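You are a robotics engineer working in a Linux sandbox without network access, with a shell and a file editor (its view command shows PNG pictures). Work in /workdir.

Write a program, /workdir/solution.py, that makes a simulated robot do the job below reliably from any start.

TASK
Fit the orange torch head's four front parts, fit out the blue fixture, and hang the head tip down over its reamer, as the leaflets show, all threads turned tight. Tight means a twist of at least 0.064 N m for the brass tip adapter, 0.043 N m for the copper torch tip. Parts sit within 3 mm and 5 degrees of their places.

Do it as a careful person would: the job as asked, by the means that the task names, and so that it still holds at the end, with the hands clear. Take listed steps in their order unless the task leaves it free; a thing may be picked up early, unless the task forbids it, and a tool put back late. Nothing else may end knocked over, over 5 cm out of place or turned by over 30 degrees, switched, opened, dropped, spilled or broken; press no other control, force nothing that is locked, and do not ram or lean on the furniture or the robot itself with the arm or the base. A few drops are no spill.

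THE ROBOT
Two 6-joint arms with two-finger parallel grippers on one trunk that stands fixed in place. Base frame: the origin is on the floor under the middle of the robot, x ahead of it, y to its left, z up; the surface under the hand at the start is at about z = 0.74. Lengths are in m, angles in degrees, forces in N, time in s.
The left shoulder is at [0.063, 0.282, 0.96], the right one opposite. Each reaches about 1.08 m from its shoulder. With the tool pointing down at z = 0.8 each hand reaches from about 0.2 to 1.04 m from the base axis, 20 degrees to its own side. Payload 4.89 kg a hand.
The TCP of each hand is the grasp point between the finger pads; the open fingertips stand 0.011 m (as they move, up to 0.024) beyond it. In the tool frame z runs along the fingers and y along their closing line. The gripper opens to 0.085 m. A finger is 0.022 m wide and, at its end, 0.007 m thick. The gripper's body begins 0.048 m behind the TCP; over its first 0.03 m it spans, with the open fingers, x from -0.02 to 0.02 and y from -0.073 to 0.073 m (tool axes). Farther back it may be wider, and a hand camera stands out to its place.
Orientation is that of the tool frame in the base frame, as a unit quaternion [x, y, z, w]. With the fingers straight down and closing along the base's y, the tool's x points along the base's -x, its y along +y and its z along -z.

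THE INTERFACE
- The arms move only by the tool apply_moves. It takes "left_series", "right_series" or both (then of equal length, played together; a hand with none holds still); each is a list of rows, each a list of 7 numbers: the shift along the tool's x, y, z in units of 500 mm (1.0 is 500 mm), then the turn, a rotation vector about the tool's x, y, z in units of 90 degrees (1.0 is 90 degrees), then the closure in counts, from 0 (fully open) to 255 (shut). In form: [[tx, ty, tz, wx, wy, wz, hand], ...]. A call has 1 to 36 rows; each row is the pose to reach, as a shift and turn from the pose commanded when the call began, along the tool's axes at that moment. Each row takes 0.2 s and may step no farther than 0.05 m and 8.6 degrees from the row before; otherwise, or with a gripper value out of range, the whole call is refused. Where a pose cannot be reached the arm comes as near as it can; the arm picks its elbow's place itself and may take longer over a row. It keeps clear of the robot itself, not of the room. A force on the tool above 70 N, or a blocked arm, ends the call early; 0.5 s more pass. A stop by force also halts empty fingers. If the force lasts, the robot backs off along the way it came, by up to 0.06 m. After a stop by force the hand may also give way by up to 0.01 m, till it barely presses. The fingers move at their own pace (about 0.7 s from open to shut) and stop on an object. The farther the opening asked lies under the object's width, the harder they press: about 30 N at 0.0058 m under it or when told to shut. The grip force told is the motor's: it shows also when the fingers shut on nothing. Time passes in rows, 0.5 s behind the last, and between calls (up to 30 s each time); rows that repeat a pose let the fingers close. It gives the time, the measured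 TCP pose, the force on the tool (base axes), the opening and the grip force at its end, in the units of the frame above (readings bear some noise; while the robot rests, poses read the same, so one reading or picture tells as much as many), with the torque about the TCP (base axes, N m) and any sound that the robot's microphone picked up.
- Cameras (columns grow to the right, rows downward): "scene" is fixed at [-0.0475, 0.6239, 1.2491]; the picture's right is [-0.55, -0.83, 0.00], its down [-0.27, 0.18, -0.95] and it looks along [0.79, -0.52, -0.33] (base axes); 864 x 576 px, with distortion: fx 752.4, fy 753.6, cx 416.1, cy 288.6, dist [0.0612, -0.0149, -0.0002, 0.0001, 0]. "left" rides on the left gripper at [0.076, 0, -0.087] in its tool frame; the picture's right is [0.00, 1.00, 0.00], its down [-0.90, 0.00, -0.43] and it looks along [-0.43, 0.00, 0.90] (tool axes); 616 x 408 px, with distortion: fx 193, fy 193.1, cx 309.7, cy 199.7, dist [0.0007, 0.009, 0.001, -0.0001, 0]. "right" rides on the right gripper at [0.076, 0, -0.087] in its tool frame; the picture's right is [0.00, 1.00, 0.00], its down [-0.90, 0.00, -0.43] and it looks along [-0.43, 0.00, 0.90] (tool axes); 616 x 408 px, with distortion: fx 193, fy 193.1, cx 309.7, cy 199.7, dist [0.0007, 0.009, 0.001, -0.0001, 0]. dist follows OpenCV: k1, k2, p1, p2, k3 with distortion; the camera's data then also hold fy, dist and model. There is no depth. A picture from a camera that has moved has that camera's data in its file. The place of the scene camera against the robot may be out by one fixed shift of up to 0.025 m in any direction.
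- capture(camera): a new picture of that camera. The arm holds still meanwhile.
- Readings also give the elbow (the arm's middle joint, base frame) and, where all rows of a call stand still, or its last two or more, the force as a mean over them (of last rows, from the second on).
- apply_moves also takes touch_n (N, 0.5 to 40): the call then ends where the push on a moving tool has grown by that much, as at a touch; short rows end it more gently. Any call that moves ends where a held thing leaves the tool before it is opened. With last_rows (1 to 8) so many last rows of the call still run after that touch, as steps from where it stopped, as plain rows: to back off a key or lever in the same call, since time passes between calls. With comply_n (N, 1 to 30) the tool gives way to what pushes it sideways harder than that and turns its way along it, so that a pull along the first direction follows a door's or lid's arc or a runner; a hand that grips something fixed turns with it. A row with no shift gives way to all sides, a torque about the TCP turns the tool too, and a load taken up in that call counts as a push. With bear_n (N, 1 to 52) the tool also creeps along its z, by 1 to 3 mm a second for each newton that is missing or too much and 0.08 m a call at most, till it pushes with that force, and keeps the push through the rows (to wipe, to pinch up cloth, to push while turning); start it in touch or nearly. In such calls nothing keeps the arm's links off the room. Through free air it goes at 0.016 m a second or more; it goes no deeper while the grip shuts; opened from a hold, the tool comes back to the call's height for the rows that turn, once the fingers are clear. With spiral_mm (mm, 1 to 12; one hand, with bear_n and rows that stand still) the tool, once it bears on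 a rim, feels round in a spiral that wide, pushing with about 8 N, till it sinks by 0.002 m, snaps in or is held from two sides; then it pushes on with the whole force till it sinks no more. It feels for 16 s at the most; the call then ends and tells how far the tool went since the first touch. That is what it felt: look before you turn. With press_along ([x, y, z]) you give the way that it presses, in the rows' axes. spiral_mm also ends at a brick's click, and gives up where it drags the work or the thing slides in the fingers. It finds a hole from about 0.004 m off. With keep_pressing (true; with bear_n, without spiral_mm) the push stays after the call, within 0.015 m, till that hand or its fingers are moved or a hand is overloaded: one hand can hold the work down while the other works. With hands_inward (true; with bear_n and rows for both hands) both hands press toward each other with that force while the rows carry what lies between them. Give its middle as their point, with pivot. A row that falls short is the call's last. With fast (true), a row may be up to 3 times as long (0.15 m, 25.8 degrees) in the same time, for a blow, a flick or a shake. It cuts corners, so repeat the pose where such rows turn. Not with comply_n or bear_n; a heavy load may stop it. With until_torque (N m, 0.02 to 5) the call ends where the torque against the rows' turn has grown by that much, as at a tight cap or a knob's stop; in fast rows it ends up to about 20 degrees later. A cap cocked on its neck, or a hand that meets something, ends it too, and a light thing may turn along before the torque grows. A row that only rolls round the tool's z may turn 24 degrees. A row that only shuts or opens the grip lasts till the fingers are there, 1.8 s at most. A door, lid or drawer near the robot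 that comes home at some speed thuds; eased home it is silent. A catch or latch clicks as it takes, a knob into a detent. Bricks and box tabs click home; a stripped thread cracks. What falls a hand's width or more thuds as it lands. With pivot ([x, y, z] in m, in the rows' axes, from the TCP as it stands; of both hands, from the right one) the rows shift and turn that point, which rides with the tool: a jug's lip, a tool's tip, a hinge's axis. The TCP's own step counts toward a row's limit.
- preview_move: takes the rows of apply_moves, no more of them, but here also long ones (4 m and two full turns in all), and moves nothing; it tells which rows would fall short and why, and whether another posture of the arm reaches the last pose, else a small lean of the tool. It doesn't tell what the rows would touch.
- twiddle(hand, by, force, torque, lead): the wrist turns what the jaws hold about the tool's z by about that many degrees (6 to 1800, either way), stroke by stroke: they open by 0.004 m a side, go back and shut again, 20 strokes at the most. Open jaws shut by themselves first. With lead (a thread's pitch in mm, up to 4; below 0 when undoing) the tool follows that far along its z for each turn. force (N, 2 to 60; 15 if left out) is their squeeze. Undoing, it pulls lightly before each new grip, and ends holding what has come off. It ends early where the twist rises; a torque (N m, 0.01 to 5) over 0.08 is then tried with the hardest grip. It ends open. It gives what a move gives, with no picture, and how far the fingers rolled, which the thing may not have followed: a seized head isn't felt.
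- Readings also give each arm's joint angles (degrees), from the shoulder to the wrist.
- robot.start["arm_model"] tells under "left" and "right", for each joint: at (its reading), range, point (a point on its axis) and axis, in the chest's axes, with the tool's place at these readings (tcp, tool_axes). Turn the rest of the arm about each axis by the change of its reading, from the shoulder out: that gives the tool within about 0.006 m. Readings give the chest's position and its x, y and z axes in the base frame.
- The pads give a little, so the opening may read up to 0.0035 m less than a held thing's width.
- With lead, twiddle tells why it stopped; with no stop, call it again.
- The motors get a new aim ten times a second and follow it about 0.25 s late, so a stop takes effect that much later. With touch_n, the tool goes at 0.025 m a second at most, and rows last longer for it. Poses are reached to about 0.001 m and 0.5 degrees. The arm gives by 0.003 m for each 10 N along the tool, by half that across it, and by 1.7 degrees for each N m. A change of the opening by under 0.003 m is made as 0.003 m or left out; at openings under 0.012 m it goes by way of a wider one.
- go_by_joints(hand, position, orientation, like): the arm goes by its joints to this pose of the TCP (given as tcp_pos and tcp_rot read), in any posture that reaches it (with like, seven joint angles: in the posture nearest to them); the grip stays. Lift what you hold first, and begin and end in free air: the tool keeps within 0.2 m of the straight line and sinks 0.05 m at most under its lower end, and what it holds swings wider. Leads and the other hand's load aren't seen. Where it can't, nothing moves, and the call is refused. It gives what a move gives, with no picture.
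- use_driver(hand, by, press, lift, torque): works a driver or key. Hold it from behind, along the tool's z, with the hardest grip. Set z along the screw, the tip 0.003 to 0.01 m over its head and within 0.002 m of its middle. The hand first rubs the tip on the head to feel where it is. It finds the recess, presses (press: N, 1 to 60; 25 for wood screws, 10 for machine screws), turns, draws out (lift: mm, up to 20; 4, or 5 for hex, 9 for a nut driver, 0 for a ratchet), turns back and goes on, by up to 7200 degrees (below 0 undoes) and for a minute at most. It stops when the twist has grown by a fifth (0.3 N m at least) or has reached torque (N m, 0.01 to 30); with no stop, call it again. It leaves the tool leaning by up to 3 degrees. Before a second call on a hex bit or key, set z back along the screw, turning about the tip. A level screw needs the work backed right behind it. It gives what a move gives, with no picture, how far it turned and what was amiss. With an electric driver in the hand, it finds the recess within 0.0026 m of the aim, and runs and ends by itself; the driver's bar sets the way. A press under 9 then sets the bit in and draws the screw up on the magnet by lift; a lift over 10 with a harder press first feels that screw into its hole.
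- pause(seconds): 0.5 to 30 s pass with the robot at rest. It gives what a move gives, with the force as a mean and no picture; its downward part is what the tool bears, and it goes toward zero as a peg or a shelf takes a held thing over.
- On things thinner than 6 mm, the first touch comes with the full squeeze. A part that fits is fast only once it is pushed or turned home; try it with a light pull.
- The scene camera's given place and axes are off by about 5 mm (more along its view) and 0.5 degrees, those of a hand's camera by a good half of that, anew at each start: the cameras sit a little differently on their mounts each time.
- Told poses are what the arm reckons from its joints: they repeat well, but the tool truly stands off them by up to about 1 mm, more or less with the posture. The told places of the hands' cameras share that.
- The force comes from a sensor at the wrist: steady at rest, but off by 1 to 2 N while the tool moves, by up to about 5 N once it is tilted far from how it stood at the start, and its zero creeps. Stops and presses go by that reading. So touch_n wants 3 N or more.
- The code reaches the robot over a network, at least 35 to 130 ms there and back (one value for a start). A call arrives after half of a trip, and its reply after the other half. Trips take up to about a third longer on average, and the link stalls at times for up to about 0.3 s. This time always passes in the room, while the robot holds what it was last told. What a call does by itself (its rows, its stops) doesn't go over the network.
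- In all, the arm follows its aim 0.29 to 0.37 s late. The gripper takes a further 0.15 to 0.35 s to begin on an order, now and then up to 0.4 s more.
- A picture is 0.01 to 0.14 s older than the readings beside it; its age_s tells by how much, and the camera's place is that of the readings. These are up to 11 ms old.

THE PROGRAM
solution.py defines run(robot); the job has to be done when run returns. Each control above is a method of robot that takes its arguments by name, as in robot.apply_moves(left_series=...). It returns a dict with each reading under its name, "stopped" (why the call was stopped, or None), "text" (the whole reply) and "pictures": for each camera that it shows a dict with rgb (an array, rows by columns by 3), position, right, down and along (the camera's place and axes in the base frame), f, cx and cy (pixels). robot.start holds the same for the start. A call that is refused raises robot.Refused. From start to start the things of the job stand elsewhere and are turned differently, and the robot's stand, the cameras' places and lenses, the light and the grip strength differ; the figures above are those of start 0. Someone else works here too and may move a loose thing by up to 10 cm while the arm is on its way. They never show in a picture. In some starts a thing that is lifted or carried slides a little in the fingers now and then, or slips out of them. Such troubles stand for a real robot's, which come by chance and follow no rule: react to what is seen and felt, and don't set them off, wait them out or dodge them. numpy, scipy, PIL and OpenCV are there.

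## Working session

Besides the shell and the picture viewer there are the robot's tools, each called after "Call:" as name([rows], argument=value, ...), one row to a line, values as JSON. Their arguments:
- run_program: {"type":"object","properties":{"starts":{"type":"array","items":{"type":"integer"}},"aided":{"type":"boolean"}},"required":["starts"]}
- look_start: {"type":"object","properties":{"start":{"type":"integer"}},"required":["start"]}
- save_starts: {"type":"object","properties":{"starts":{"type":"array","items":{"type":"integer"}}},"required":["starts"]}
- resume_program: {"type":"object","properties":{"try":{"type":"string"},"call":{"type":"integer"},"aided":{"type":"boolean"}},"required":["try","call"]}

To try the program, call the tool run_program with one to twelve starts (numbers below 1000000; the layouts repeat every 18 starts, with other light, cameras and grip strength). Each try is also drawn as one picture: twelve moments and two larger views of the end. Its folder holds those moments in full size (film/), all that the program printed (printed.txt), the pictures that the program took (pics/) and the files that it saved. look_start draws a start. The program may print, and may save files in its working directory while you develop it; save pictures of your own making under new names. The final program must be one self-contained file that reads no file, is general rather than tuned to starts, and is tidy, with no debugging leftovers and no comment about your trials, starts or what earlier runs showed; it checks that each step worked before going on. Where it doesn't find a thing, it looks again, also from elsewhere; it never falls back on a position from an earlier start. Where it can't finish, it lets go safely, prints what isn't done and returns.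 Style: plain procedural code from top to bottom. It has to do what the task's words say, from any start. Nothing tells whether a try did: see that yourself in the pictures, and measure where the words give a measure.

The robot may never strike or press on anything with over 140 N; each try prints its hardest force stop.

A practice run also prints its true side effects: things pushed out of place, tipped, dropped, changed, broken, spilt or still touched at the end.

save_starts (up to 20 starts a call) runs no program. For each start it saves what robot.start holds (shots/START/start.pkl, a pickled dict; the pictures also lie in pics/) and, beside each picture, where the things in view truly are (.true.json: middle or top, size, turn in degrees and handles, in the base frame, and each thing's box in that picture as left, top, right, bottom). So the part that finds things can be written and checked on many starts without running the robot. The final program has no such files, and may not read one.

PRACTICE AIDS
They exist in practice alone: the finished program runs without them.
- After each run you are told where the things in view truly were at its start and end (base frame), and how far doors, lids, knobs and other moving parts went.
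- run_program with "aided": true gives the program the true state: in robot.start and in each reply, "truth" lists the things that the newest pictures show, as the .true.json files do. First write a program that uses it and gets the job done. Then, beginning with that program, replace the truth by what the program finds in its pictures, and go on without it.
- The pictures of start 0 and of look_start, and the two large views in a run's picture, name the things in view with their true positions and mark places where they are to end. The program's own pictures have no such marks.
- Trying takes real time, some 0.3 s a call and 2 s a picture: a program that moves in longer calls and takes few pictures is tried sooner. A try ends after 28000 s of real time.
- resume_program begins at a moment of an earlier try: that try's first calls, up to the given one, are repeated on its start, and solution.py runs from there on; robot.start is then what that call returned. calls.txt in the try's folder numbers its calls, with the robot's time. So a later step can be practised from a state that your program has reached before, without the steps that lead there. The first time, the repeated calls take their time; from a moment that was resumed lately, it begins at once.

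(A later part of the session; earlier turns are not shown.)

Call:
run_program(starts=[8], aided=true)

```text
start 8: the program ran to its end; ended at 27 s after 28 calls; force stops 0; side effects: none; picture: runs/004_start8/film.png
truly, at the start (base frame, m): reamer middle [0.48, 0.325, 0.763], turned -90.0 degrees; head rest middle [0.449, -0.222, 0.8], turned -116.0 degrees; small oil flask middle [0.221, -0.083, 0.786], turned 167.0 degrees; yellow spatter cup middle [0.363, -0.316, 0.757], turned -88.0 degrees; silver reserve nozzle middle [0.331, -0.2, 0.776], turned 47.0 degrees; silver reserve nozzle middle [0.533, -0.434, 0.776], turned -116.0 degrees; silver reserve nozzle middle [0.522, -0.275, 0.776], turned -115.0 degrees; orange torch head middle [0.444, 0.266, 0.837], turned 84.0 degrees; brass spray cup middle [0.582, -0.237, 0.753], turned -88.0 degrees; brass tip adapter middle [0.518, 0.122, 0.756], turned 63.0 degrees; white gas diffuser middle [0.364, 0.507, 0.751], turned 142.0 degrees; copper torch tip middle [0.48, 0.375, 0.766], turned -90.0 degrees; copper torch nozzle middle [0.54, 0.266, 0.776], turned 119.0 degrees; fixture leaflet middle [0.736, -0.228, 0.873], turned -92.0 degrees; torch head leaflet middle [0.718, 0.346, 0.873], turned -98.0 degrees
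truly, at the end (base frame, m): reamer middle [0.48, 0.325, 0.763], turned -90.0 degrees; head rest middle [0.449, -0.222, 0.8], turned -116.0 degrees; small oil flask middle [0.221, -0.083, 0.786], turned 167.0 degrees; yellow spatter cup middle [0.363, -0.316, 0.757], turned -88.0 degrees; silver reserve nozzle middle [0.331, -0.2, 0.776], turned 47.0 degrees; silver reserve nozzle middle [0.522, -0.275, 0.776], turned -115.0 degrees; orange torch head middle [0.444, 0.266, 0.837], turned 84.0 degrees; brass spray cup middle [0.582, -0.237, 0.753], turned -88.0 degrees; brass tip adapter middle [0.518, 0.122, 0.756], turned 63.0 degrees; white gas diffuser middle [0.364, 0.507, 0.751], turned 142.0 degrees; copper torch tip middle [0.48, 0.375, 0.766], turned -90.0 degrees; copper torch nozzle middle [0.54, 0.266, 0.776], turned 119.0 degrees; fixture leaflet middle [0.736, -0.228, 0.873], turned -92.0 degrees; torch head leaflet middle [0.718, 0.346, 0.873], turned -98.0 degrees
 'yaw': -116.0, 'tilt': 0, 'foot_top_z': [0.74, 0.812]}, {'name': 'silver reserve nozzle', 'centre': [0.522, -0.275, 0.776], 'size': [0.027, 0.027, 0.072], 'yaw': -115.0, 'tilt': 0, 'foot_top_z': [0.74, 0.812]}, {'name': 'orange torch head', 'centre': [0.444, 0.266, 0.837], 'size': [0.056, 0.056, 0.194], 'yaw': 84.0, 'tilt': 0, 'foot_top_z': [0.74, 0.934]}, {'name': 'brass spray cup', 'centre': [0.582, -0.237, 0.753], 'size': [0.034, 0.034, 0.026], 'yaw': -88.0, 'tilt': 0, 'foot_top_z': [0.74, 0.766]}, {'name': 'brass tip adapter', 'centre': [0.518, 0.122, 0.756], 'size': [0.012, 0.014, 0.032], 'yaw': 63.0, 'tilt': 0, 'foot_top_z': [0.74, 0.772]}, {'name': 'white gas diffuser', 'centre': [0.364, 0.507, 0.751], 'size': [0.02, 0.02, 0.022], 'yaw': 142.0, 'tilt': 0, 'foot_top_z': [0.74, 0.762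]}, {'name': 'copper torch tip', 'centre': [0.48, 0.375, 0.766], 'size': [0.011, 0.01, 0.029], 'yaw': -90.0, 'tilt': 0, 'foot_top_z': [0.752, 0.781]}, {'name': 'copper torch nozzle', 'centre': [0.54, 0.266, 0.776], 'size': [0.027, 0.027, 0.072], 'yaw': 119.0, 'tilt': 0, 'foot_top_z': [0.74, 0.812]}, {'name': 'torch head leaflet', 'centre': [0.718, 0.346, 0.873], 'size': [0.42, 0.193, 0.265], 'yaw': -98.0, 'tilt': 0, 'foot_top_z': [0.74, 1.005]}, {'name': 'fixture leaflet', 'centre': [0.736, -0.228, 0.873], 'size': [0.42, 0.193, 0.265], 'yaw': -92.0, 'tilt': 0, 'foot_top_z': [0.74, 1.005]}]
 t 21.9 right [0.4054, -0.0997, 0.8632] [0.0, 1.0, -0.002, -0.001] err [-0.6  0.3  0.2] F [-0.2, 0.3, 0.3] T [-0.03, -0.02, -0.01] w 0.0851 g 0.1 stop None ["right joints allow a turn about the tool's z of: [140.0, -200.0]"]
 t 23.3 right [0.4055, -0.0, 0.8627] [0.0, 1.0, -0.002, -0.001] err [-0.5 -0.  -0.3] F [0.1, -0.2, 0.0] T [0.02, 0.0, -0.01] w 0.0851 g 0.0 stop None ["right joints allow a turn about the tool's z of: [130.0, -210.0]"]
 t 24.4 right [0.4063, 0.0802, 0.8633] [0.0, 1.0, -0.001, -0.001] err [0.3 0.2 0.3] F [0.2, 0.3, 0.1] T [-0.06, 0.01, 0.0] w 0.0851 g 0.1 stop None ["right joints allow a turn about the tool's z of: [130.0, -210.0]"]
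 t 25.6 right [0.4055, 0.1498, 0.8631] [0.0, 1.0, -0.001, -0.001] err [-0.5 -0.2  0.1] F [0.4, 0.2, 0.5] T [-0.03, 0.04, 0.0] w 0.0851 g 0.1 stop None ["right joints allow a turn about the tool's z of: [120.0, -220.0]"]
 t 27.1 right [0.4757, 0.0497, 0.8629] [0.0, 1.0, 0.002, -0.002] err [-0.3 -0.3 -0.1] F [0.3, 0.1, -0.3] T [-0.04, 0.05, -0.02] w 0.0851 g 0.0 stop None ["right joints allow a turn about the tool's z of: [130.0, -210.0]"]
```

```bash
cd /workdir; ls -R runs/004_start8 | head -80; cut -c1-400 runs/004_start8/printed.txt | head -50; head runs/004_start8/calls.txt
```

```text
runs/004_start8:
calls.txt
film
film.png
pics
printed.txt
solution.py

runs/004_start8/film:
00_0s.png
01_0s.png
02_6s.png
03_6s.png
04_12s.png
05_12s.png
06_17s.png
07_17s.png
08_23s.png
09_23s.png
10_27s.png
11_27s.png

runs/004_start8/pics:
000_left.json
000_left.png
000_right.json
000_right.png
000_scene.json
000_scene.png
002_right.json
002_right.png
004_right.json
004_right.png
007_right.json
007_right.png
009_right.json
009_right.png
013_left.json
013_left.png
015_left.json
015_left.png
017_left.json
017_left.png
020_left.json
020_left.png
023_right.json
023_right.png
026_right.json
026_right.png
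028_right.json
028_right.png
030_right.json
030_right.png
032_right.json
032_right.png
/workdir/runs/004_start8 ['.link', 'solution.py', 'printed.txt', 'pics'] ['Refused', 'start']
dict_keys(['stopped', 'text', 'time_s', 'left_tcp_pos', 'left_tcp_rot', 'left_contact_force', 'left_torque', 'left_width', 'left_grasp_force', 'left_joint angles', 'left_elbow', 'right_tcp_pos', 'right_tcp_rot', 'right_contact_force', 'right_torque', 'right_width', 'right_grasp_force', 'right_joint angles', 'right_elbow', 'chest position', 'chest axes', 'truth', 'pictures', 'arm_model'])
[{'name': 'reamer', 'centre': [0.48, 0.325, 0.763], 'size': [0.025, 0.025, 0.038], 'yaw': -90.0, 'tilt': 0, 'foot_top_z': [0.744, 0.782]}, {'name': 'head rest', 'centre': [0.449, -0.222, 0.8], 'size': [0.052, 0.052, 0.12], 'yaw': -116.0, 'tilt': 0, 'foot_top_z': [0.74, 0.86]}, {'name': 'small oil flask', 'centre': [0.221, -0.083, 0.786], 'size': [0.038, 0.038, 0.093], 'yaw': 167.0, 'tilt': 0, 'foo
 t 1.8 right [0.7188, -0.1384, 1.0044] [0.0, 0.951, -0.002, 0.308] err [-0.6 -0.4  0.1] F [-0.3, -0.4, 0.3] T [0.04, -0.05, 0.0] w 0.0851 g 0.0 stop None ["right joints allow a turn about the tool's z of: [160.0, -180.0]"]
[]
 t 3.6 right [0.7195, -0.3185, 1.0043] [0.0, 0.951, 0.0, 0.309] err [ 0.1 -0.5  0. ] F [-0.6, -0.4, -0.1] T [0.03, -0.1, -0.02] w 0.0851 g 0.0 stop None ["right joints allow a turn about the tool's z of: [170.0, -170.0]"]
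[]
 t 5.5 right [0.6773, -0.1378, 0.9238] [0.001, 0.951, -0.002, 0.309] err [ 0.3  0.2 -0.5] F [-0.3, -0.4, 0.1] T [0.05, -0.1, 0.0] w 0.0851 g 0.1 stop None ["right joints allow a turn about the tool's z of: [160.0, -180.0]"]
[]
 t 7.2 right [0.6766, -0.3183, 0.9243] [0.0, 0.951, 0.0, 0.309] err [-0.4 -0.3  0. ] F [-0.2, -0.1, 0.1] T [0.01, -0.03, -0.02] w 0.0851 g 0.0 stop None ["right joints allow a turn about the tool's z of: [170.0, -170.0]"]
[]
 t 11.8 left [0.6888, 0.436, 1.0043] [0.001, 0.952, 0.0, 0.307] err [-0.6  0.   0. ] F [-1.0, 0.0, -1.2] T [-0.06, -0.19, 0.04] w 0.0851 g 0.1 stop None ["left joints allow a turn about the tool's z of: [160.0, -190.0]"]
[]
 t 13.5 left [0.6888, 0.2558, 1.0043] [0.0, 0.952, 0.001, 0.306] err [-0.6 -0.2  0. ] F [-1.5, -0.5, -2.0] T [-0.01, -0.3, 0.06] w 0.0851 g 0.1 stop None ["left joints allow a turn about the tool's z of: [170.0, -170.0]"]
[]
 t 15.4 left [0.6467, 0.4363, 0.9247] [0.001, 0.951, 0.0, 0.308] err [-0.3  0.3  0.4] F [-1.6, -0.7, -1.8] T [0.01, -0.32, 0.09] w 0.0851 g 0.0 stop None ["left joints allow a turn about the tool's z of: [160.0, -190.0]"]
[]
 t 17.2 left [0.6469, 0.2557, 0.9241] [0.0, 0.952, 0.002, 0.307] err [-0.1 -0.3 -0.2] F [-1.6, 0.4, -1.6] T [-0.12, -0.29, -0.03] w 0.0851 g 0.0 stop None ["left joints allow a turn about the tool's z of: [170.0, -170.0]"]
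[]
time_s: 19.7
left_tcp_pos: [0.4492, 0.4494, 1.1001]
left_tcp_rot: [0.0, 1.0, -0.002, 0.002]
left_contact_force: [0.2, -0.8, 0.1]
left_torque: [0.11, 0.03, -0.02]
left_width: 0.0851
left_grasp_force: 0.1
left_joint angles: [-24.6, -17.2, 0.0, 110.7, 93.6, 89.7, -24.6]
left_elbow: [-0.051, 0.3612, 1.3661]
right_tcp_pos: [0.4501, -0.2966, 1.1001]
right_tcp_rot: [-0.001, 1.0, 0.002, 0.001]
right_contact_force: [0.3, 0.0, -0.1]
right_torque: [-0.01, 0.03, -0.01]
right_width: 0.0851
right_grasp_force: 0.0
right_joint angles: [-1.7, -14.3, 0.0, 108.7, 94.5, 89.8, -1.7]
right_elbow: [-0.0449, -0.4099, 1.372]
left joints allow a turn about the tool's z of: [150.0, -200.0]
chest position: [0.0001, 0.0001, 0.9599]
chest axes: [[1.0, 0.0, 0.0], [0.0, 1.0, 0.0], [0.0, 0.0, 1.0]]
[{'name': 'reamer', 'centre': [0.48, 0.325, 0.763], 'size': [0.025, 0.025, 0.038], 'yaw': -90.0, 'tilt': 0, 'foot_top_z': [0.744, 0.782]}, {'name': 'head rest', 'centre': [0.449, -0.222, 0.8], 'size': [0.052, 0.052, 0.12], 'yaw': -116.0, 'tilt': 0, 'foot_top_z': [0.74, 0.86]}, {'name': 'small oil flask', 'centre': [0.221, -0.083, 0.786], 'size': [0.038, 0.038, 0.093], 'yaw': 167.0, 'tilt': 0, 'foo
 t 21.9 right [0.4054, -0.0997, 0.8632] [0.0, 1.0, -0.002, -0.001] err [-0.6  0.3  0.2] F [-0.2, 0.3, 0.3] T [-0.03, -0.02, -0.01] w 0.0851 g 0.1 stop None ["right joints allow a turn about the tool's z of: [140.0, -200.0]"]
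 t 23.3 right [0.4055, -0.0, 0.8627] [0.0, 1.0, -0.002, -0.001] err [-0.5 -0.  -0.3] F [0.1, -0.2, 0.0] T [0.02, 0.0, -0.01] w 0.0851 g 0.0 stop None ["right joints allow a turn about the tool's z of: [130.0, -210.0]"]
 t 24.4 right [0.4063, 0.0802, 0.8633] [0.0, 1.0, -0.001, -0.001] err [0.3 0.2 0.3] F [0.2, 0.3, 0.1] T [-0.06, 0.01, 0.0] w 0.0851 g 0.1 stop None ["right joints allow a turn about the tool's z of: [130.0, -210.0]"]
 t 25.6 right [0.4055, 0.1498, 0.8631] [0.0, 1.0, -0.001, -0.001] err [-0.5 -0.2  0.1] F [0.4, 0.2, 0.5] T [-0.03, 0.04, 0.0] w 0.0851 g 0.1 stop None ["right joints allow a turn about the tool's z of: [120.0, -220.0]"]
 t 27.1 right [0.4757, 0.0497, 0.8629] [0.0, 1.0, 0.002, -0.002] err [-0.3 -0.3 -0.1] F [0.3, 0.1, -0.3] T [-0.04, 0.05, -0.02] w 0.0851 g 0.0 stop None ["right joints allow a turn about the tool's z of: [130.0, -210.0]"]
1 1.8 s apply_moves
2 1.9 s capture
3 3.6 s apply_moves
4 3.6 s capture
5 5.5 s apply_moves
6 5.6 s capture
7 7.2 s apply_moves
8 7.3 s capture
9 9.6 s apply_moves
10 11.8 s apply_moves
```

```bash
cd /workdir; cat > dev/mont.py <<'EOF'
import sys
from PIL import Image
# usage: mont.py out cols scale crop(l,t,r,b | -) files...
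out,cols,sc,crop=sys.argv[1],int(sys.argv[2]),float(sys.argv[3]),sys.argv[4]
ims=[Image.open(f).convert('RGB') for f in sys.argv[5:]]
if crop!='-': ims=[i.crop(tuple(map(int,crop.split(',')))) for i in ims]
ims=[i.resize((int(i.width*sc),int(i.height*sc)),Image.LANCZOS) for i in ims]
w,h=max(i.width for i in ims),max(i.height for i in ims)
m=Image.new('RGB',(w*cols,h*((len(ims)+cols-1)//cols)))
for k,i in enumerate(ims): m.paste(i,((k%cols)*w,(k//cols)*h))
m.save(out); print(m.size)
EOF
P=runs/004_start8/pics; python3 dev/mont.py v/a.png 2 1.6 30,0,586,330 $P/004_right.png $P/002_right.png $P/009_right.png $P/007_right.png; python3 dev/mont.py v/b.png 2 1.3 30,0,586,330 $P/015_left.png $P/013_left.png $P/020_left.png $P/017_left.png; python3 -c "
from PIL import Image
for n in 'ab': Image.open(f'v/{n}.png').rotate(180).save(f'v/{n}.png')"
```

```text
(1778, 1056)
(1444, 858)
```

View /workdir/v/a.png

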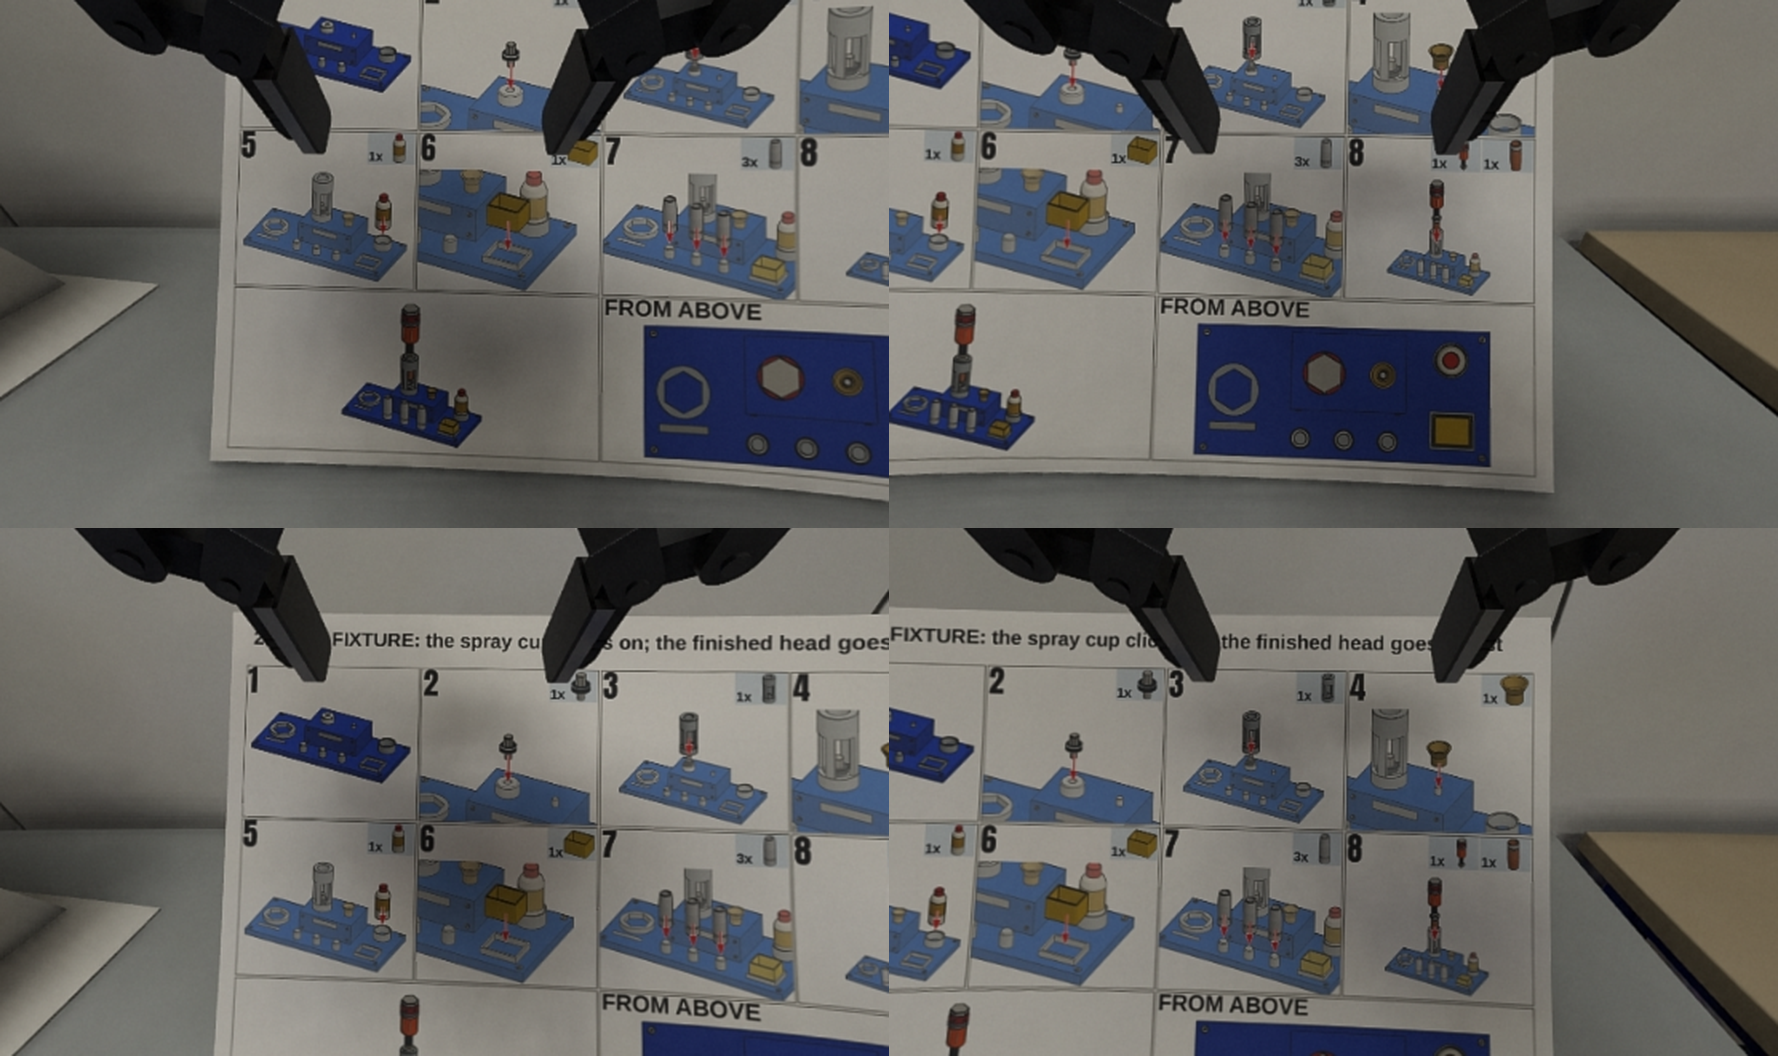

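View /workdir/v/b.png

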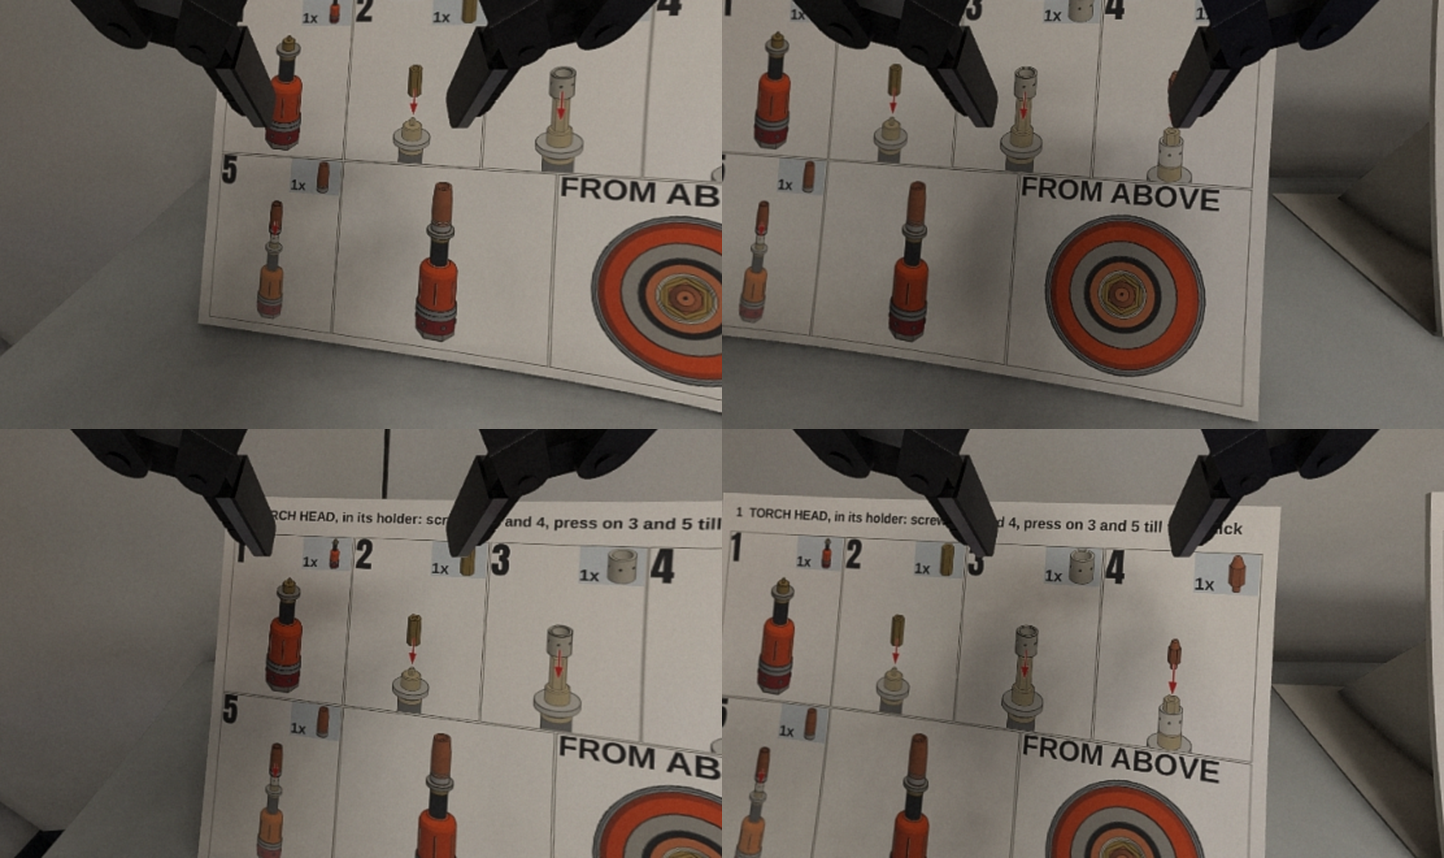

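```bash
cd /workdir; P=runs/004_start8/pics; python3 dev/mont.py v/a.png 2 1.5 0,0,616,330 $P/023_right.png $P/026_right.png $P/030_right.png $P/032_right.png
```

```text
(1848, 990)
```

View /workdir/v/a.png

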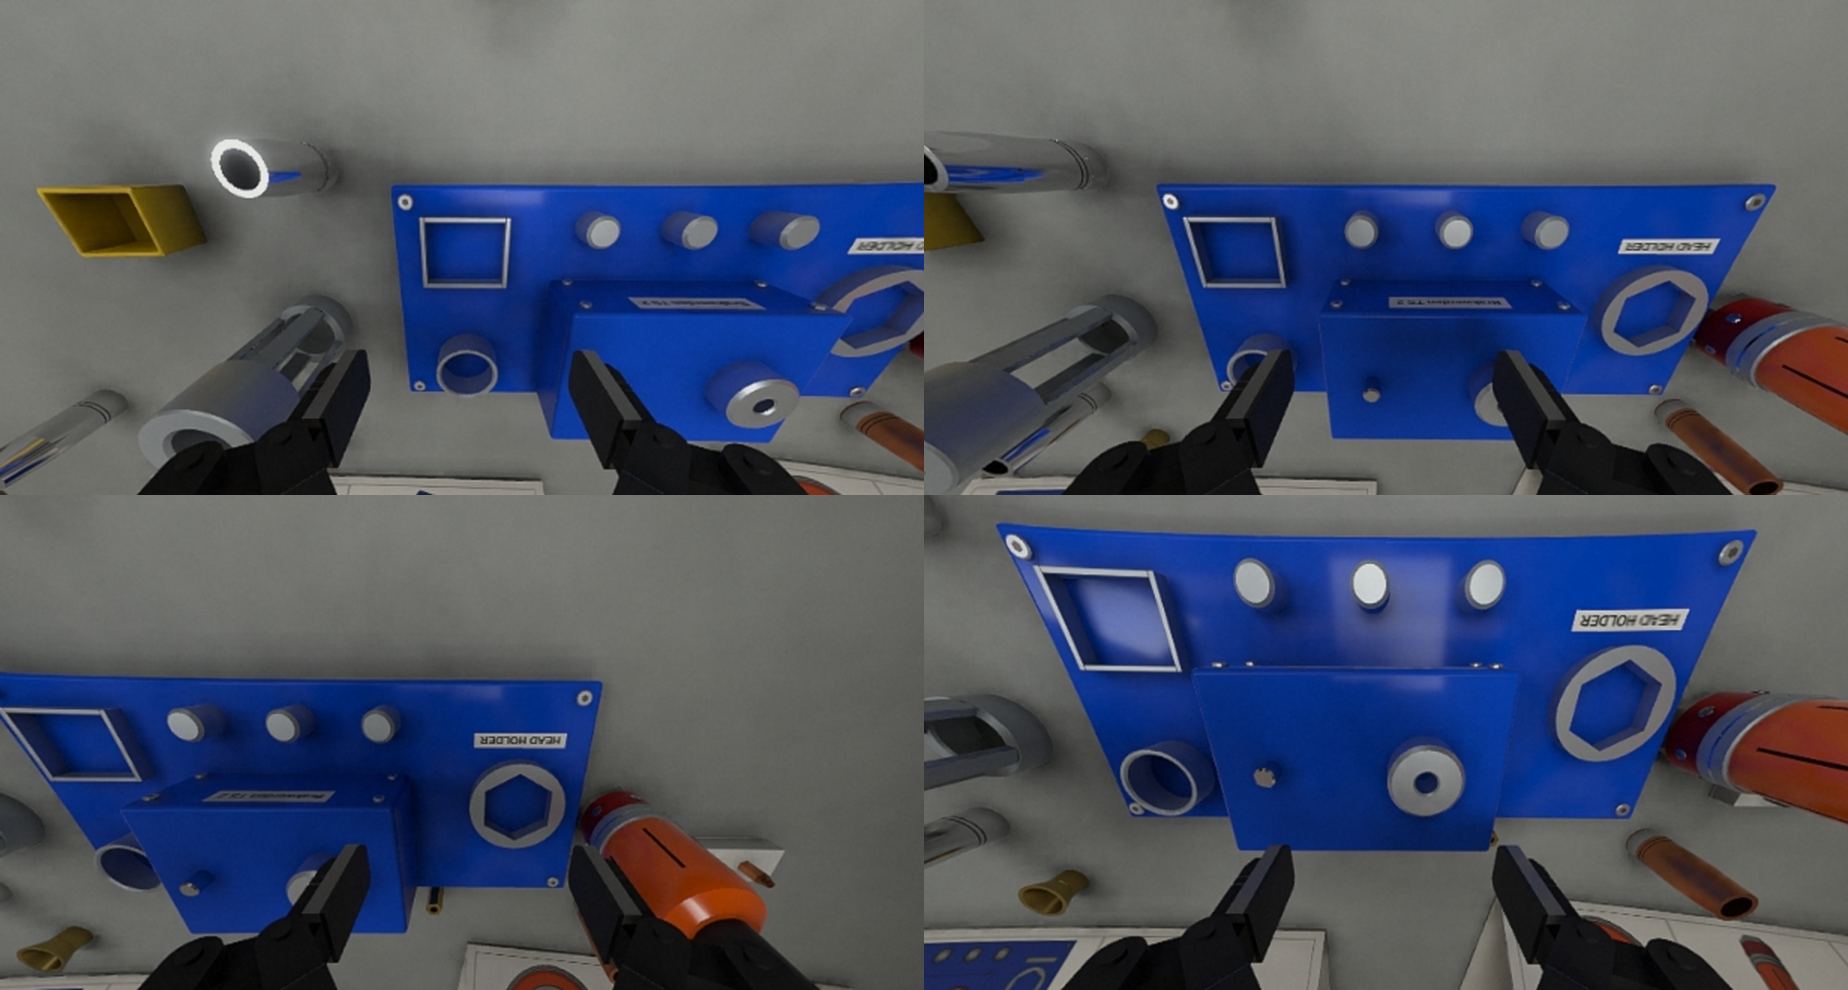

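View /workdir/runs/003_start4/pics/000_scene.png

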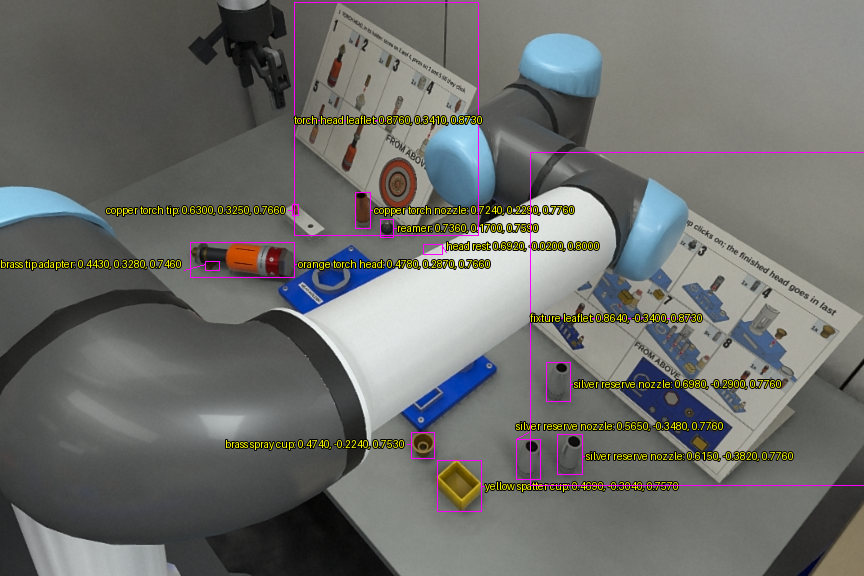

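```bash
mkdir -p /workdir/src; cd /workdir
cat > src/a_base.py <<'EOF'
import cv2
import numpy as np
from scipy import ndimage
from scipy.spatial.transform import Rotation

HANDS = ("left", "right")
MM = 0.001
EX, EY, UP = np.eye(3)
FINGERS_DOWN = np.diag([-1.0, 1.0, -1.0])
WIDEST = 0.085

latest = {}
arms = {}
world = {}


class Trouble(Exception):
    """A step did not work out."""


# ---------------------------------------------------------------- poses

def unit(v):
    return v / np.maximum(np.linalg.norm(v, axis=-1, keepdims=True), 1e-12)


def turn(axis, degrees):
    return Rotation.from_rotvec(np.asarray(axis, float) * np.radians(degrees)).as_matrix()


def pose(place=(0, 0, 0), axes=np.eye(3)):
    matrix = np.eye(4)
    matrix[:3, :3] = axes
    matrix[:3, 3] = place
    return matrix


def inverse(frame):
    return pose(-frame[:3, :3].T @ frame[:3, 3], frame[:3, :3].T)


def into_base(frame, points):
    return np.asarray(points, float) @ frame[:3, :3].T + frame[:3, 3]


def into_frame(frame, points):
    return (np.asarray(points, float) - frame[:3, 3]) @ frame[:3, :3]


def shifted(frame, shift):
    return pose(frame[:3, 3] + shift, frame[:3, :3])


def nudged(frame, change):
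    """The frame shifted and turned along its own axes."""
    return frame @ pose(change[:3], Rotation.from_rotvec(change[3:]).as_matrix())


def difference(start, end):
    """Shift and rotation vector from one frame to another, in the first one's axes."""
    step = inverse(start) @ end
    return np.r_[step[:3, 3], Rotation.from_matrix(step[:3, :3]).as_rotvec()]


def angle_between(a, b):
    return np.degrees(np.arccos(np.clip(unit(a) @ unit(b), -1, 1)))


def angle_about(axis, a, b):
    """Signed angle in degrees from a to b, both square to the axis."""
    return np.degrees(np.arctan2(np.sum(np.cross(a, b) * axis, -1), np.sum(a * b, -1)))


def wrapped(degrees, period=360.0):
    return (degrees + period / 2) % period - period / 2


def tool_axes(yaw, pitch=0.0):
    """Fingers down, turned by yaw and leaning by pitch away from the camera's side."""
    return turn(UP, yaw) @ turn(EY, -pitch) @ FINGERS_DOWN


def straight(start, end, step=0.04, degrees=7.5):
    """Poses along the straight way from start to end, without the start."""
    change = difference(start, end)
    count = int(max(1, np.ceil(np.linalg.norm(change[:3]) / step),
                    np.ceil(np.degrees(np.linalg.norm(change[3:])) / degrees)))
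    return [nudged(start, change * k / count) for k in range(1, count + 1)]


# ---------------------------------------------------------------- the arms

def learn_arms(start):
    """Take the arms' joints and the cameras' mounts from the start's readings."""
    chest = pose(start["chest position"], np.array(start["chest axes"]).T)
    real = [0, 1, 3, 4, 5, 6]
    for hand in HANDS:
        model = start["arm_model"][hand]
        points = into_base(chest, np.array(model["point"])[real])
        axes = unit(np.array(model["axis"])[real] @ chest[:3, :3].T)
        tool = chest @ pose(model["tcp"], Rotation.from_matrix(np.array(model["tool_axes"]).T).as_matrix())
        arms[hand] = {
            "at": np.array(model["at"])[real], "range": np.array(model["range"])[real],
            "points": points, "axes": axes, "tool": tool,
            "tool_length": (tool[:3, 3] - points[4]) @ tool[:3, 2],
            "mount": inverse(tool_pose(hand)) @ told_camera(start["pictures"][hand]),
            "correction": np.eye(4), "closure": 0, "load": None,
        }


def told_camera(picture):
    axes = np.array([picture["right"], picture["down"], picture["along"]], float).T
    return pose(picture["position"], Rotation.from_matrix(axes).as_matrix())


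def tool_pose(hand):
    return pose(latest[hand + "_tcp_pos"], Rotation.from_quat(latest[hand + "_tcp_rot"]).as_matrix())


def other(hand):
    return HANDS[1 - HANDS.index(hand)]


def link_frames(hand, joints):
    """How each link has moved from where the arm model has it."""
    arm = arms[hand]
    turns = Rotation.from_rotvec(arm["axes"] * np.radians(joints - arm["at"])[:, None]).as_matrix()
    frames, total = [], np.eye(4)
    for point, axes in zip(arm["points"], turns):
        total = total @ pose(point - axes @ point, axes)
        frames.append(total)
    return frames


def pose_at(hand, joints):
    return link_frames(hand, joints)[-1] @ arms[hand]["tool"]


def joints_for(hand, tool):
    """Joint angles for a tool pose in the arm's starting posture, or None if it is out of reach."""
    arm = arms[hand]
    points, axes, home = arm["points"], arm["axes"], arm["tool"]
    across = axes[1]
    wrist_home = home[:3, 3] - arm["tool_length"] * home[:3, 2]
    wrist = tool[:3, 3] - arm["tool_length"] * tool[:3, 2]
    offset = across @ (wrist_home - points[0])
    flat = (wrist - points[0]) * [1, 1, 0]
    if np.linalg.norm(flat) < abs(offset) + 0.08:
        return None
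    ahead = unit((wrist_home - points[0] - offset * across) * [1, 1, 0])
    first = angle_about(axes[0], offset * across + np.sqrt(flat @ flat - offset ** 2) * ahead, flat)
    back = turn(axes[0], -first)
    wrist = points[0] + back @ (wrist - points[0])
    x, z = back @ tool[:3, 0], back @ tool[:3, 2]
    if abs(across @ z) > np.cos(np.radians(14)):
        return None
    fifth_axis = unit(np.cross(across, z)) * np.sign(np.cross(across, home[:3, 2]) @ axes[4])
    bend = angle_about(across, axes[4], fifth_axis)
    bent = turn(across, bend)
    fifth = angle_about(fifth_axis, bent @ home[:3, 2], z)
    sixth = angle_about(z * np.sign(axes[5] @ home[:3, 2]), turn(fifth_axis, fifth) @ bent @ home[:3, 0], x)
    in_plane = np.eye(3) - np.outer(across, across)
    upper, fore = in_plane @ (points[2] - points[1]), in_plane @ (points[3] - points[2])
    span = in_plane @ (wrist - bent @ (wrist_home - points[3]) - points[1])
    a, b, c = np.linalg.norm([upper, fore, span], axis=1)
    if not 0.17 < c < a + b - 0.012:
        return None
    elbow_home = angle_about(across, upper, fore)
    elbow = np.sign(elbow_home) * np.degrees(np.arccos((c * c - a * a - b * b) / (2 * a * b))) - elbow_home
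    second = angle_about(across, upper + turn(across, elbow) @ fore, span)
    joints = arm["at"] + [first, second, elbow * np.sign(axes[2] @ across),
                          (bend - second - elbow) * np.sign(axes[3] @ across), fifth, sixth]
    middle = arm["range"].mean(1)
    joints = middle + wrapped(joints - middle)
    if np.any(joints < arm["range"][:, 0] + 3) or np.any(joints > arm["range"][:, 1] - 3):
        return None
    return joints
EOF
cat > /tmp/t.py <<'EOF'
exec(open('src/a_base.py').read())
import pickle,time
d=pickle.load(open('shots/8/start.pkl','rb')); latest.update(d); learn_arms(d)
print(joints_for('left',pose([0.4492, 0.4494, 1.1001],FINGERS_DOWN)), '[-24.6, -17.2, 0.0, 110.7, 93.6, 89.7, -24.6]')
print(joints_for('right',pose([0.4501, -0.2966, 1.1001],FINGERS_DOWN)), '[-1.7, -14.3, 0.0, 108.7, 94.5, 89.8, -1.7]')
rng=np.random.default_rng(0);t=time.time();e=[]
for k in range(500):
    h=HANDS[k%2]
    T=pose(rng.uniform([.3,-.4,.8],[.9,.4,1.1]),tool_axes(rng.uniform(-180,180),rng.uniform(-90,90)))
    q=joints_for(h,T)
    if q is not None: e.append(np.abs(difference(T,pose_at(h,q))).max())
print(len(e),max(e),time.time()-t)
print(arms['left']['mount'].round(4),arms['right']['mount'].round(4),arms['left']['tool_length'])
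for s in range(0,20,3):
    d=pickle.load(open(f'shots/{s}/start.pkl','rb')); latest.update(d); learn_arms(d)
    for h in HANDS: p=d['pictures'][h]; print(s,arms[h]['mount'][:3,3].round(4),arms[h]['mount'][:3,2].round(4),p['f'],p['fy'],p['cx'],p['cy'],p['dist'],p['rgb'].shape)
EOF
python3 /tmp/t.py
```

```text
[-24.39114454 -17.06954648 110.58447998  93.50952478  90.00279792
 -24.39268789] [-24.6, -17.2, 0.0, 110.7, 93.6, 89.7, -24.6]
[ -1.57889933 -14.22642466 108.56794665  94.34703909  89.99733813
  -1.58180928] [-1.7, -14.3, 0.0, 108.7, 94.5, 89.8, -1.7]
292 0.00010823987852348615 0.2401106357574463
[[ 5.000e-04 -9.019e-01 -4.319e-01  7.620e-02]
 [ 1.000e+00  4.000e-04  3.000e-04  5.000e-04]
 [-1.000e-04 -4.319e-01  9.019e-01 -8.680e-02]
 [ 0.000e+00  0.000e+00  0.000e+00  1.000e+00]] [[-5.000e-04 -9.023e-01 -4.312e-01  7.560e-02]
 [ 1.000e+00 -5.000e-04  1.000e-04 -2.000e-04]
 [-3.000e-04 -4.312e-01  9.023e-01 -8.630e-02]
 [ 0.000e+00  0.000e+00  0.000e+00  1.000e+00]] 0.2421004743324249
0 [ 0.0763 -0.0003 -0.0862] [-4.296e-01  3.000e-04  9.030e-01] 193.0 193.1 309.7 199.7 [ 0.0007  0.009   0.001  -0.0001  0.    ] (408, 616, 3)
0 [ 0.077  -0.0002 -0.0862] [-0.4294 -0.0012  0.9031] 193.0 193.1 309.7 199.7 [ 0.0007  0.009   0.001  -0.0001  0.    ] (408, 616, 3)
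3 [ 0.0766 -0.0003 -0.0865] [-4.292e-01  5.000e-04  9.032e-01] 193.0 193.1 309.7 199.7 [ 0.0007  0.009   0.001  -0.0001  0.    ] (408, 616, 3)
3 [ 0.0769  0.0003 -0.0863] [-4.293e-01  4.000e-04  9.032e-01] 193.0 193.1 309.7 199.7 [ 0.0007  0.009   0.001  -0.0001  0.    ] (408, 616, 3)
6 [ 0.0759 -0.     -0.0867] [-4.310e-01  2.000e-04  9.024e-01] 193.0 193.1 309.7 199.7 [ 0.0007  0.009   0.001  -0.0001  0.    ] (408, 616, 3)
6 [ 0.0766 -0.0006 -0.086 ] [-4.315e-01 -4.000e-04  9.021e-01] 193.0 193.1 309.7 199.7 [ 0.0007  0.009   0.001  -0.0001  0.    ] (408, 616, 3)
9 [ 0.0766  0.0007 -0.0864] [-4.320e-01  3.000e-04  9.019e-01] 193.0 193.1 309.7 199.7 [ 0.0007  0.009   0.001  -0.0001  0.    ] (408, 616, 3)
9 [ 0.0754  0.0006 -0.0865] [-4.314e-01  2.000e-04  9.022e-01] 193.0 193.1 309.7 199.7 [ 0.0007  0.009   0.001  -0.0001  0.    ] (408, 616, 3)
12 [ 0.0765 -0.0003 -0.0865] [-4.320e-01 -1.000e-04  9.019e-01] 193.0 193.1 309.7 199.7 [ 0.0007  0.009   0.001  -0.0001  0.    ] (408, 616, 3)
12 [ 0.077  -0.0005 -0.0862] [-0.4302  0.0013  0.9027] 193.0 193.1 309.7 199.7 [ 0.0007  0.009   0.001  -0.0001  0.    ] (408, 616, 3)
15 [ 0.0759 -0.0002 -0.0867] [-4.302e-01  8.000e-04  9.027e-01] 193.0 193.1 309.7 199.7 [ 0.0007  0.009   0.001  -0.0001  0.    ] (408, 616, 3)
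15 [ 0.0762 -0.0007 -0.086 ] [-0.4303  0.0015  0.9027] 193.0 193.1 309.7 199.7 [ 0.0007  0.009   0.001  -0.0001  0.    ] (408, 616, 3)
18 [ 0.0763 -0.0006 -0.0865] [-4.314e-01  3.000e-04  9.022e-01] 193.0 193.1 309.7 199.7 [ 0.0007  0.009   0.001  -0.0001  0.    ] (408, 616, 3)
18 [ 0.0773 -0.0002 -0.086 ] [-0.4314  0.0011  0.9022] 193.0 193.1 309.7 199.7 [ 0.0007  0.009   0.001  -0.0001  0.    ] (408, 616, 3)
```

```bash
cd /workdir; cat > /tmp/t.py <<'EOF'
exec(open('src/a_base.py').read())
import json,re,glob
L=[l for l in open('runs/004_start8/printed.txt') if l.startswith(' t ')]
F=sorted(glob.glob('runs/004_start8/pics/*.json'))[3:]
for l,f in zip(L,F):
    a=re.findall(r'\[[^\]]*\]',l); T=pose(eval(a[0]),Rotation.from_quat(eval(a[1])).as_matrix())
    j=json.load(open(f)); M=inverse(T)@told_camera(j)
    print(f[-14:],M[:3,3].round(4),M[:3,2].round(4),M[:3,0].round(4),j['position'],j['right'],j['age_s'])
EOF
python3 /tmp/t.py
```

```text
002_right.json [ 0.0759 -0.0001 -0.0862] [-4.330e-01  1.000e-04  9.014e-01] [-1.7e-03  1.0e+00 -9.0e-04] [0.6068, -0.1383, 1.0297] [0.0021, 1.0, -0.002] 0.029
004_right.json [ 0.076  -0.0001 -0.0861] [-4.317e-01 -7.000e-04  9.020e-01] [-3.e-04  1.e+00  6.e-04] [0.6074, -0.3186, 1.0293] [0.0006, 1.0, -0.0003] 0.021
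007_right.json [ 0.0763 -0.0002 -0.086 ] [-4.313e-01  2.000e-04  9.022e-01] [ 0.e+00  1.e+00 -2.e-04] [0.565, -0.1376, 0.9485] [0.003, 1.0, -0.003] 0.044
009_right.json [ 0.0763 -0.0002 -0.0864] [-0.4314 -0.0014  0.9022] [-0.001   1.      0.0011] [0.5641, -0.3185, 0.9493] [0.0014, 1.0, -0.0003] 0.023
/013_left.json [ 0.076   0.0003 -0.087 ] [-4.325e-01  3.000e-04  9.016e-01] [ 2.e-04  1.e+00 -3.e-04] [0.5763, 0.4365, 1.0305] [0.0016, 1.0, 0.0007] 0.048
/015_left.json [ 0.0762  0.0003 -0.0864] [-0.4338 -0.      0.901 ] [-1.3e-03  1.0e+00 -6.0e-04] [0.5765, 0.256, 1.0301] [0.0001, 1.0, 0.0031] 0.04
/017_left.json [ 0.0763  0.0006 -0.0863] [-0.4312 -0.001   0.9023] [-1.e-04  1.e+00  1.e-03] [0.5343, 0.4371, 0.9499] [0.0026, 1.0, -0.0001] 0.02
/020_left.json [ 0.0765  0.0004 -0.0867] [-0.432  -0.0015  0.9019] [-0.0011  1.      0.0011] [0.5342, 0.2559, 0.9498] [0.0003, 1.0, 0.0036] 0.022
023_right.json [ 0.0755 -0.0002 -0.0863] [-0.432   0.0026  0.9019] [ 3.0e-04  1.0e+00 -2.7e-03] [0.3301, -0.0996, 0.9497] [-0.0003, 1.0, -0.0013] 0.035
026_right.json [ 0.0758 -0.0002 -0.0864] [-0.4313  0.0022  0.9022] [ 0.      1.     -0.0025] [0.3299, 0.0001, 0.9493] [-0.0, 1.0, -0.0015] 0.036
028_right.json [ 0.076  -0.0004 -0.0861] [-4.315e-01  8.000e-04  9.021e-01] [ 7.e-04  1.e+00 -6.e-04] [0.3305, 0.08, 0.9496] [-0.0007, 1.0, -0.0014] 0.036
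030_right.json [ 0.0758 -0.0001 -0.0862] [-0.4318  0.0014  0.902 ] [ 1.0e-04  1.0e+00 -1.5e-03] [0.3299, 0.1499, 0.9495] [-0.0001, 1.0, -0.0005] 0.047
032_right.json [ 0.076  -0.0004 -0.0863] [-4.328e-01 -9.000e-04  9.015e-01] [3.0e-04 1.0e+00 1.1e-03] [0.4, 0.049, 0.9495] [-0.0002, 1.0, 0.0029] 0.038
```

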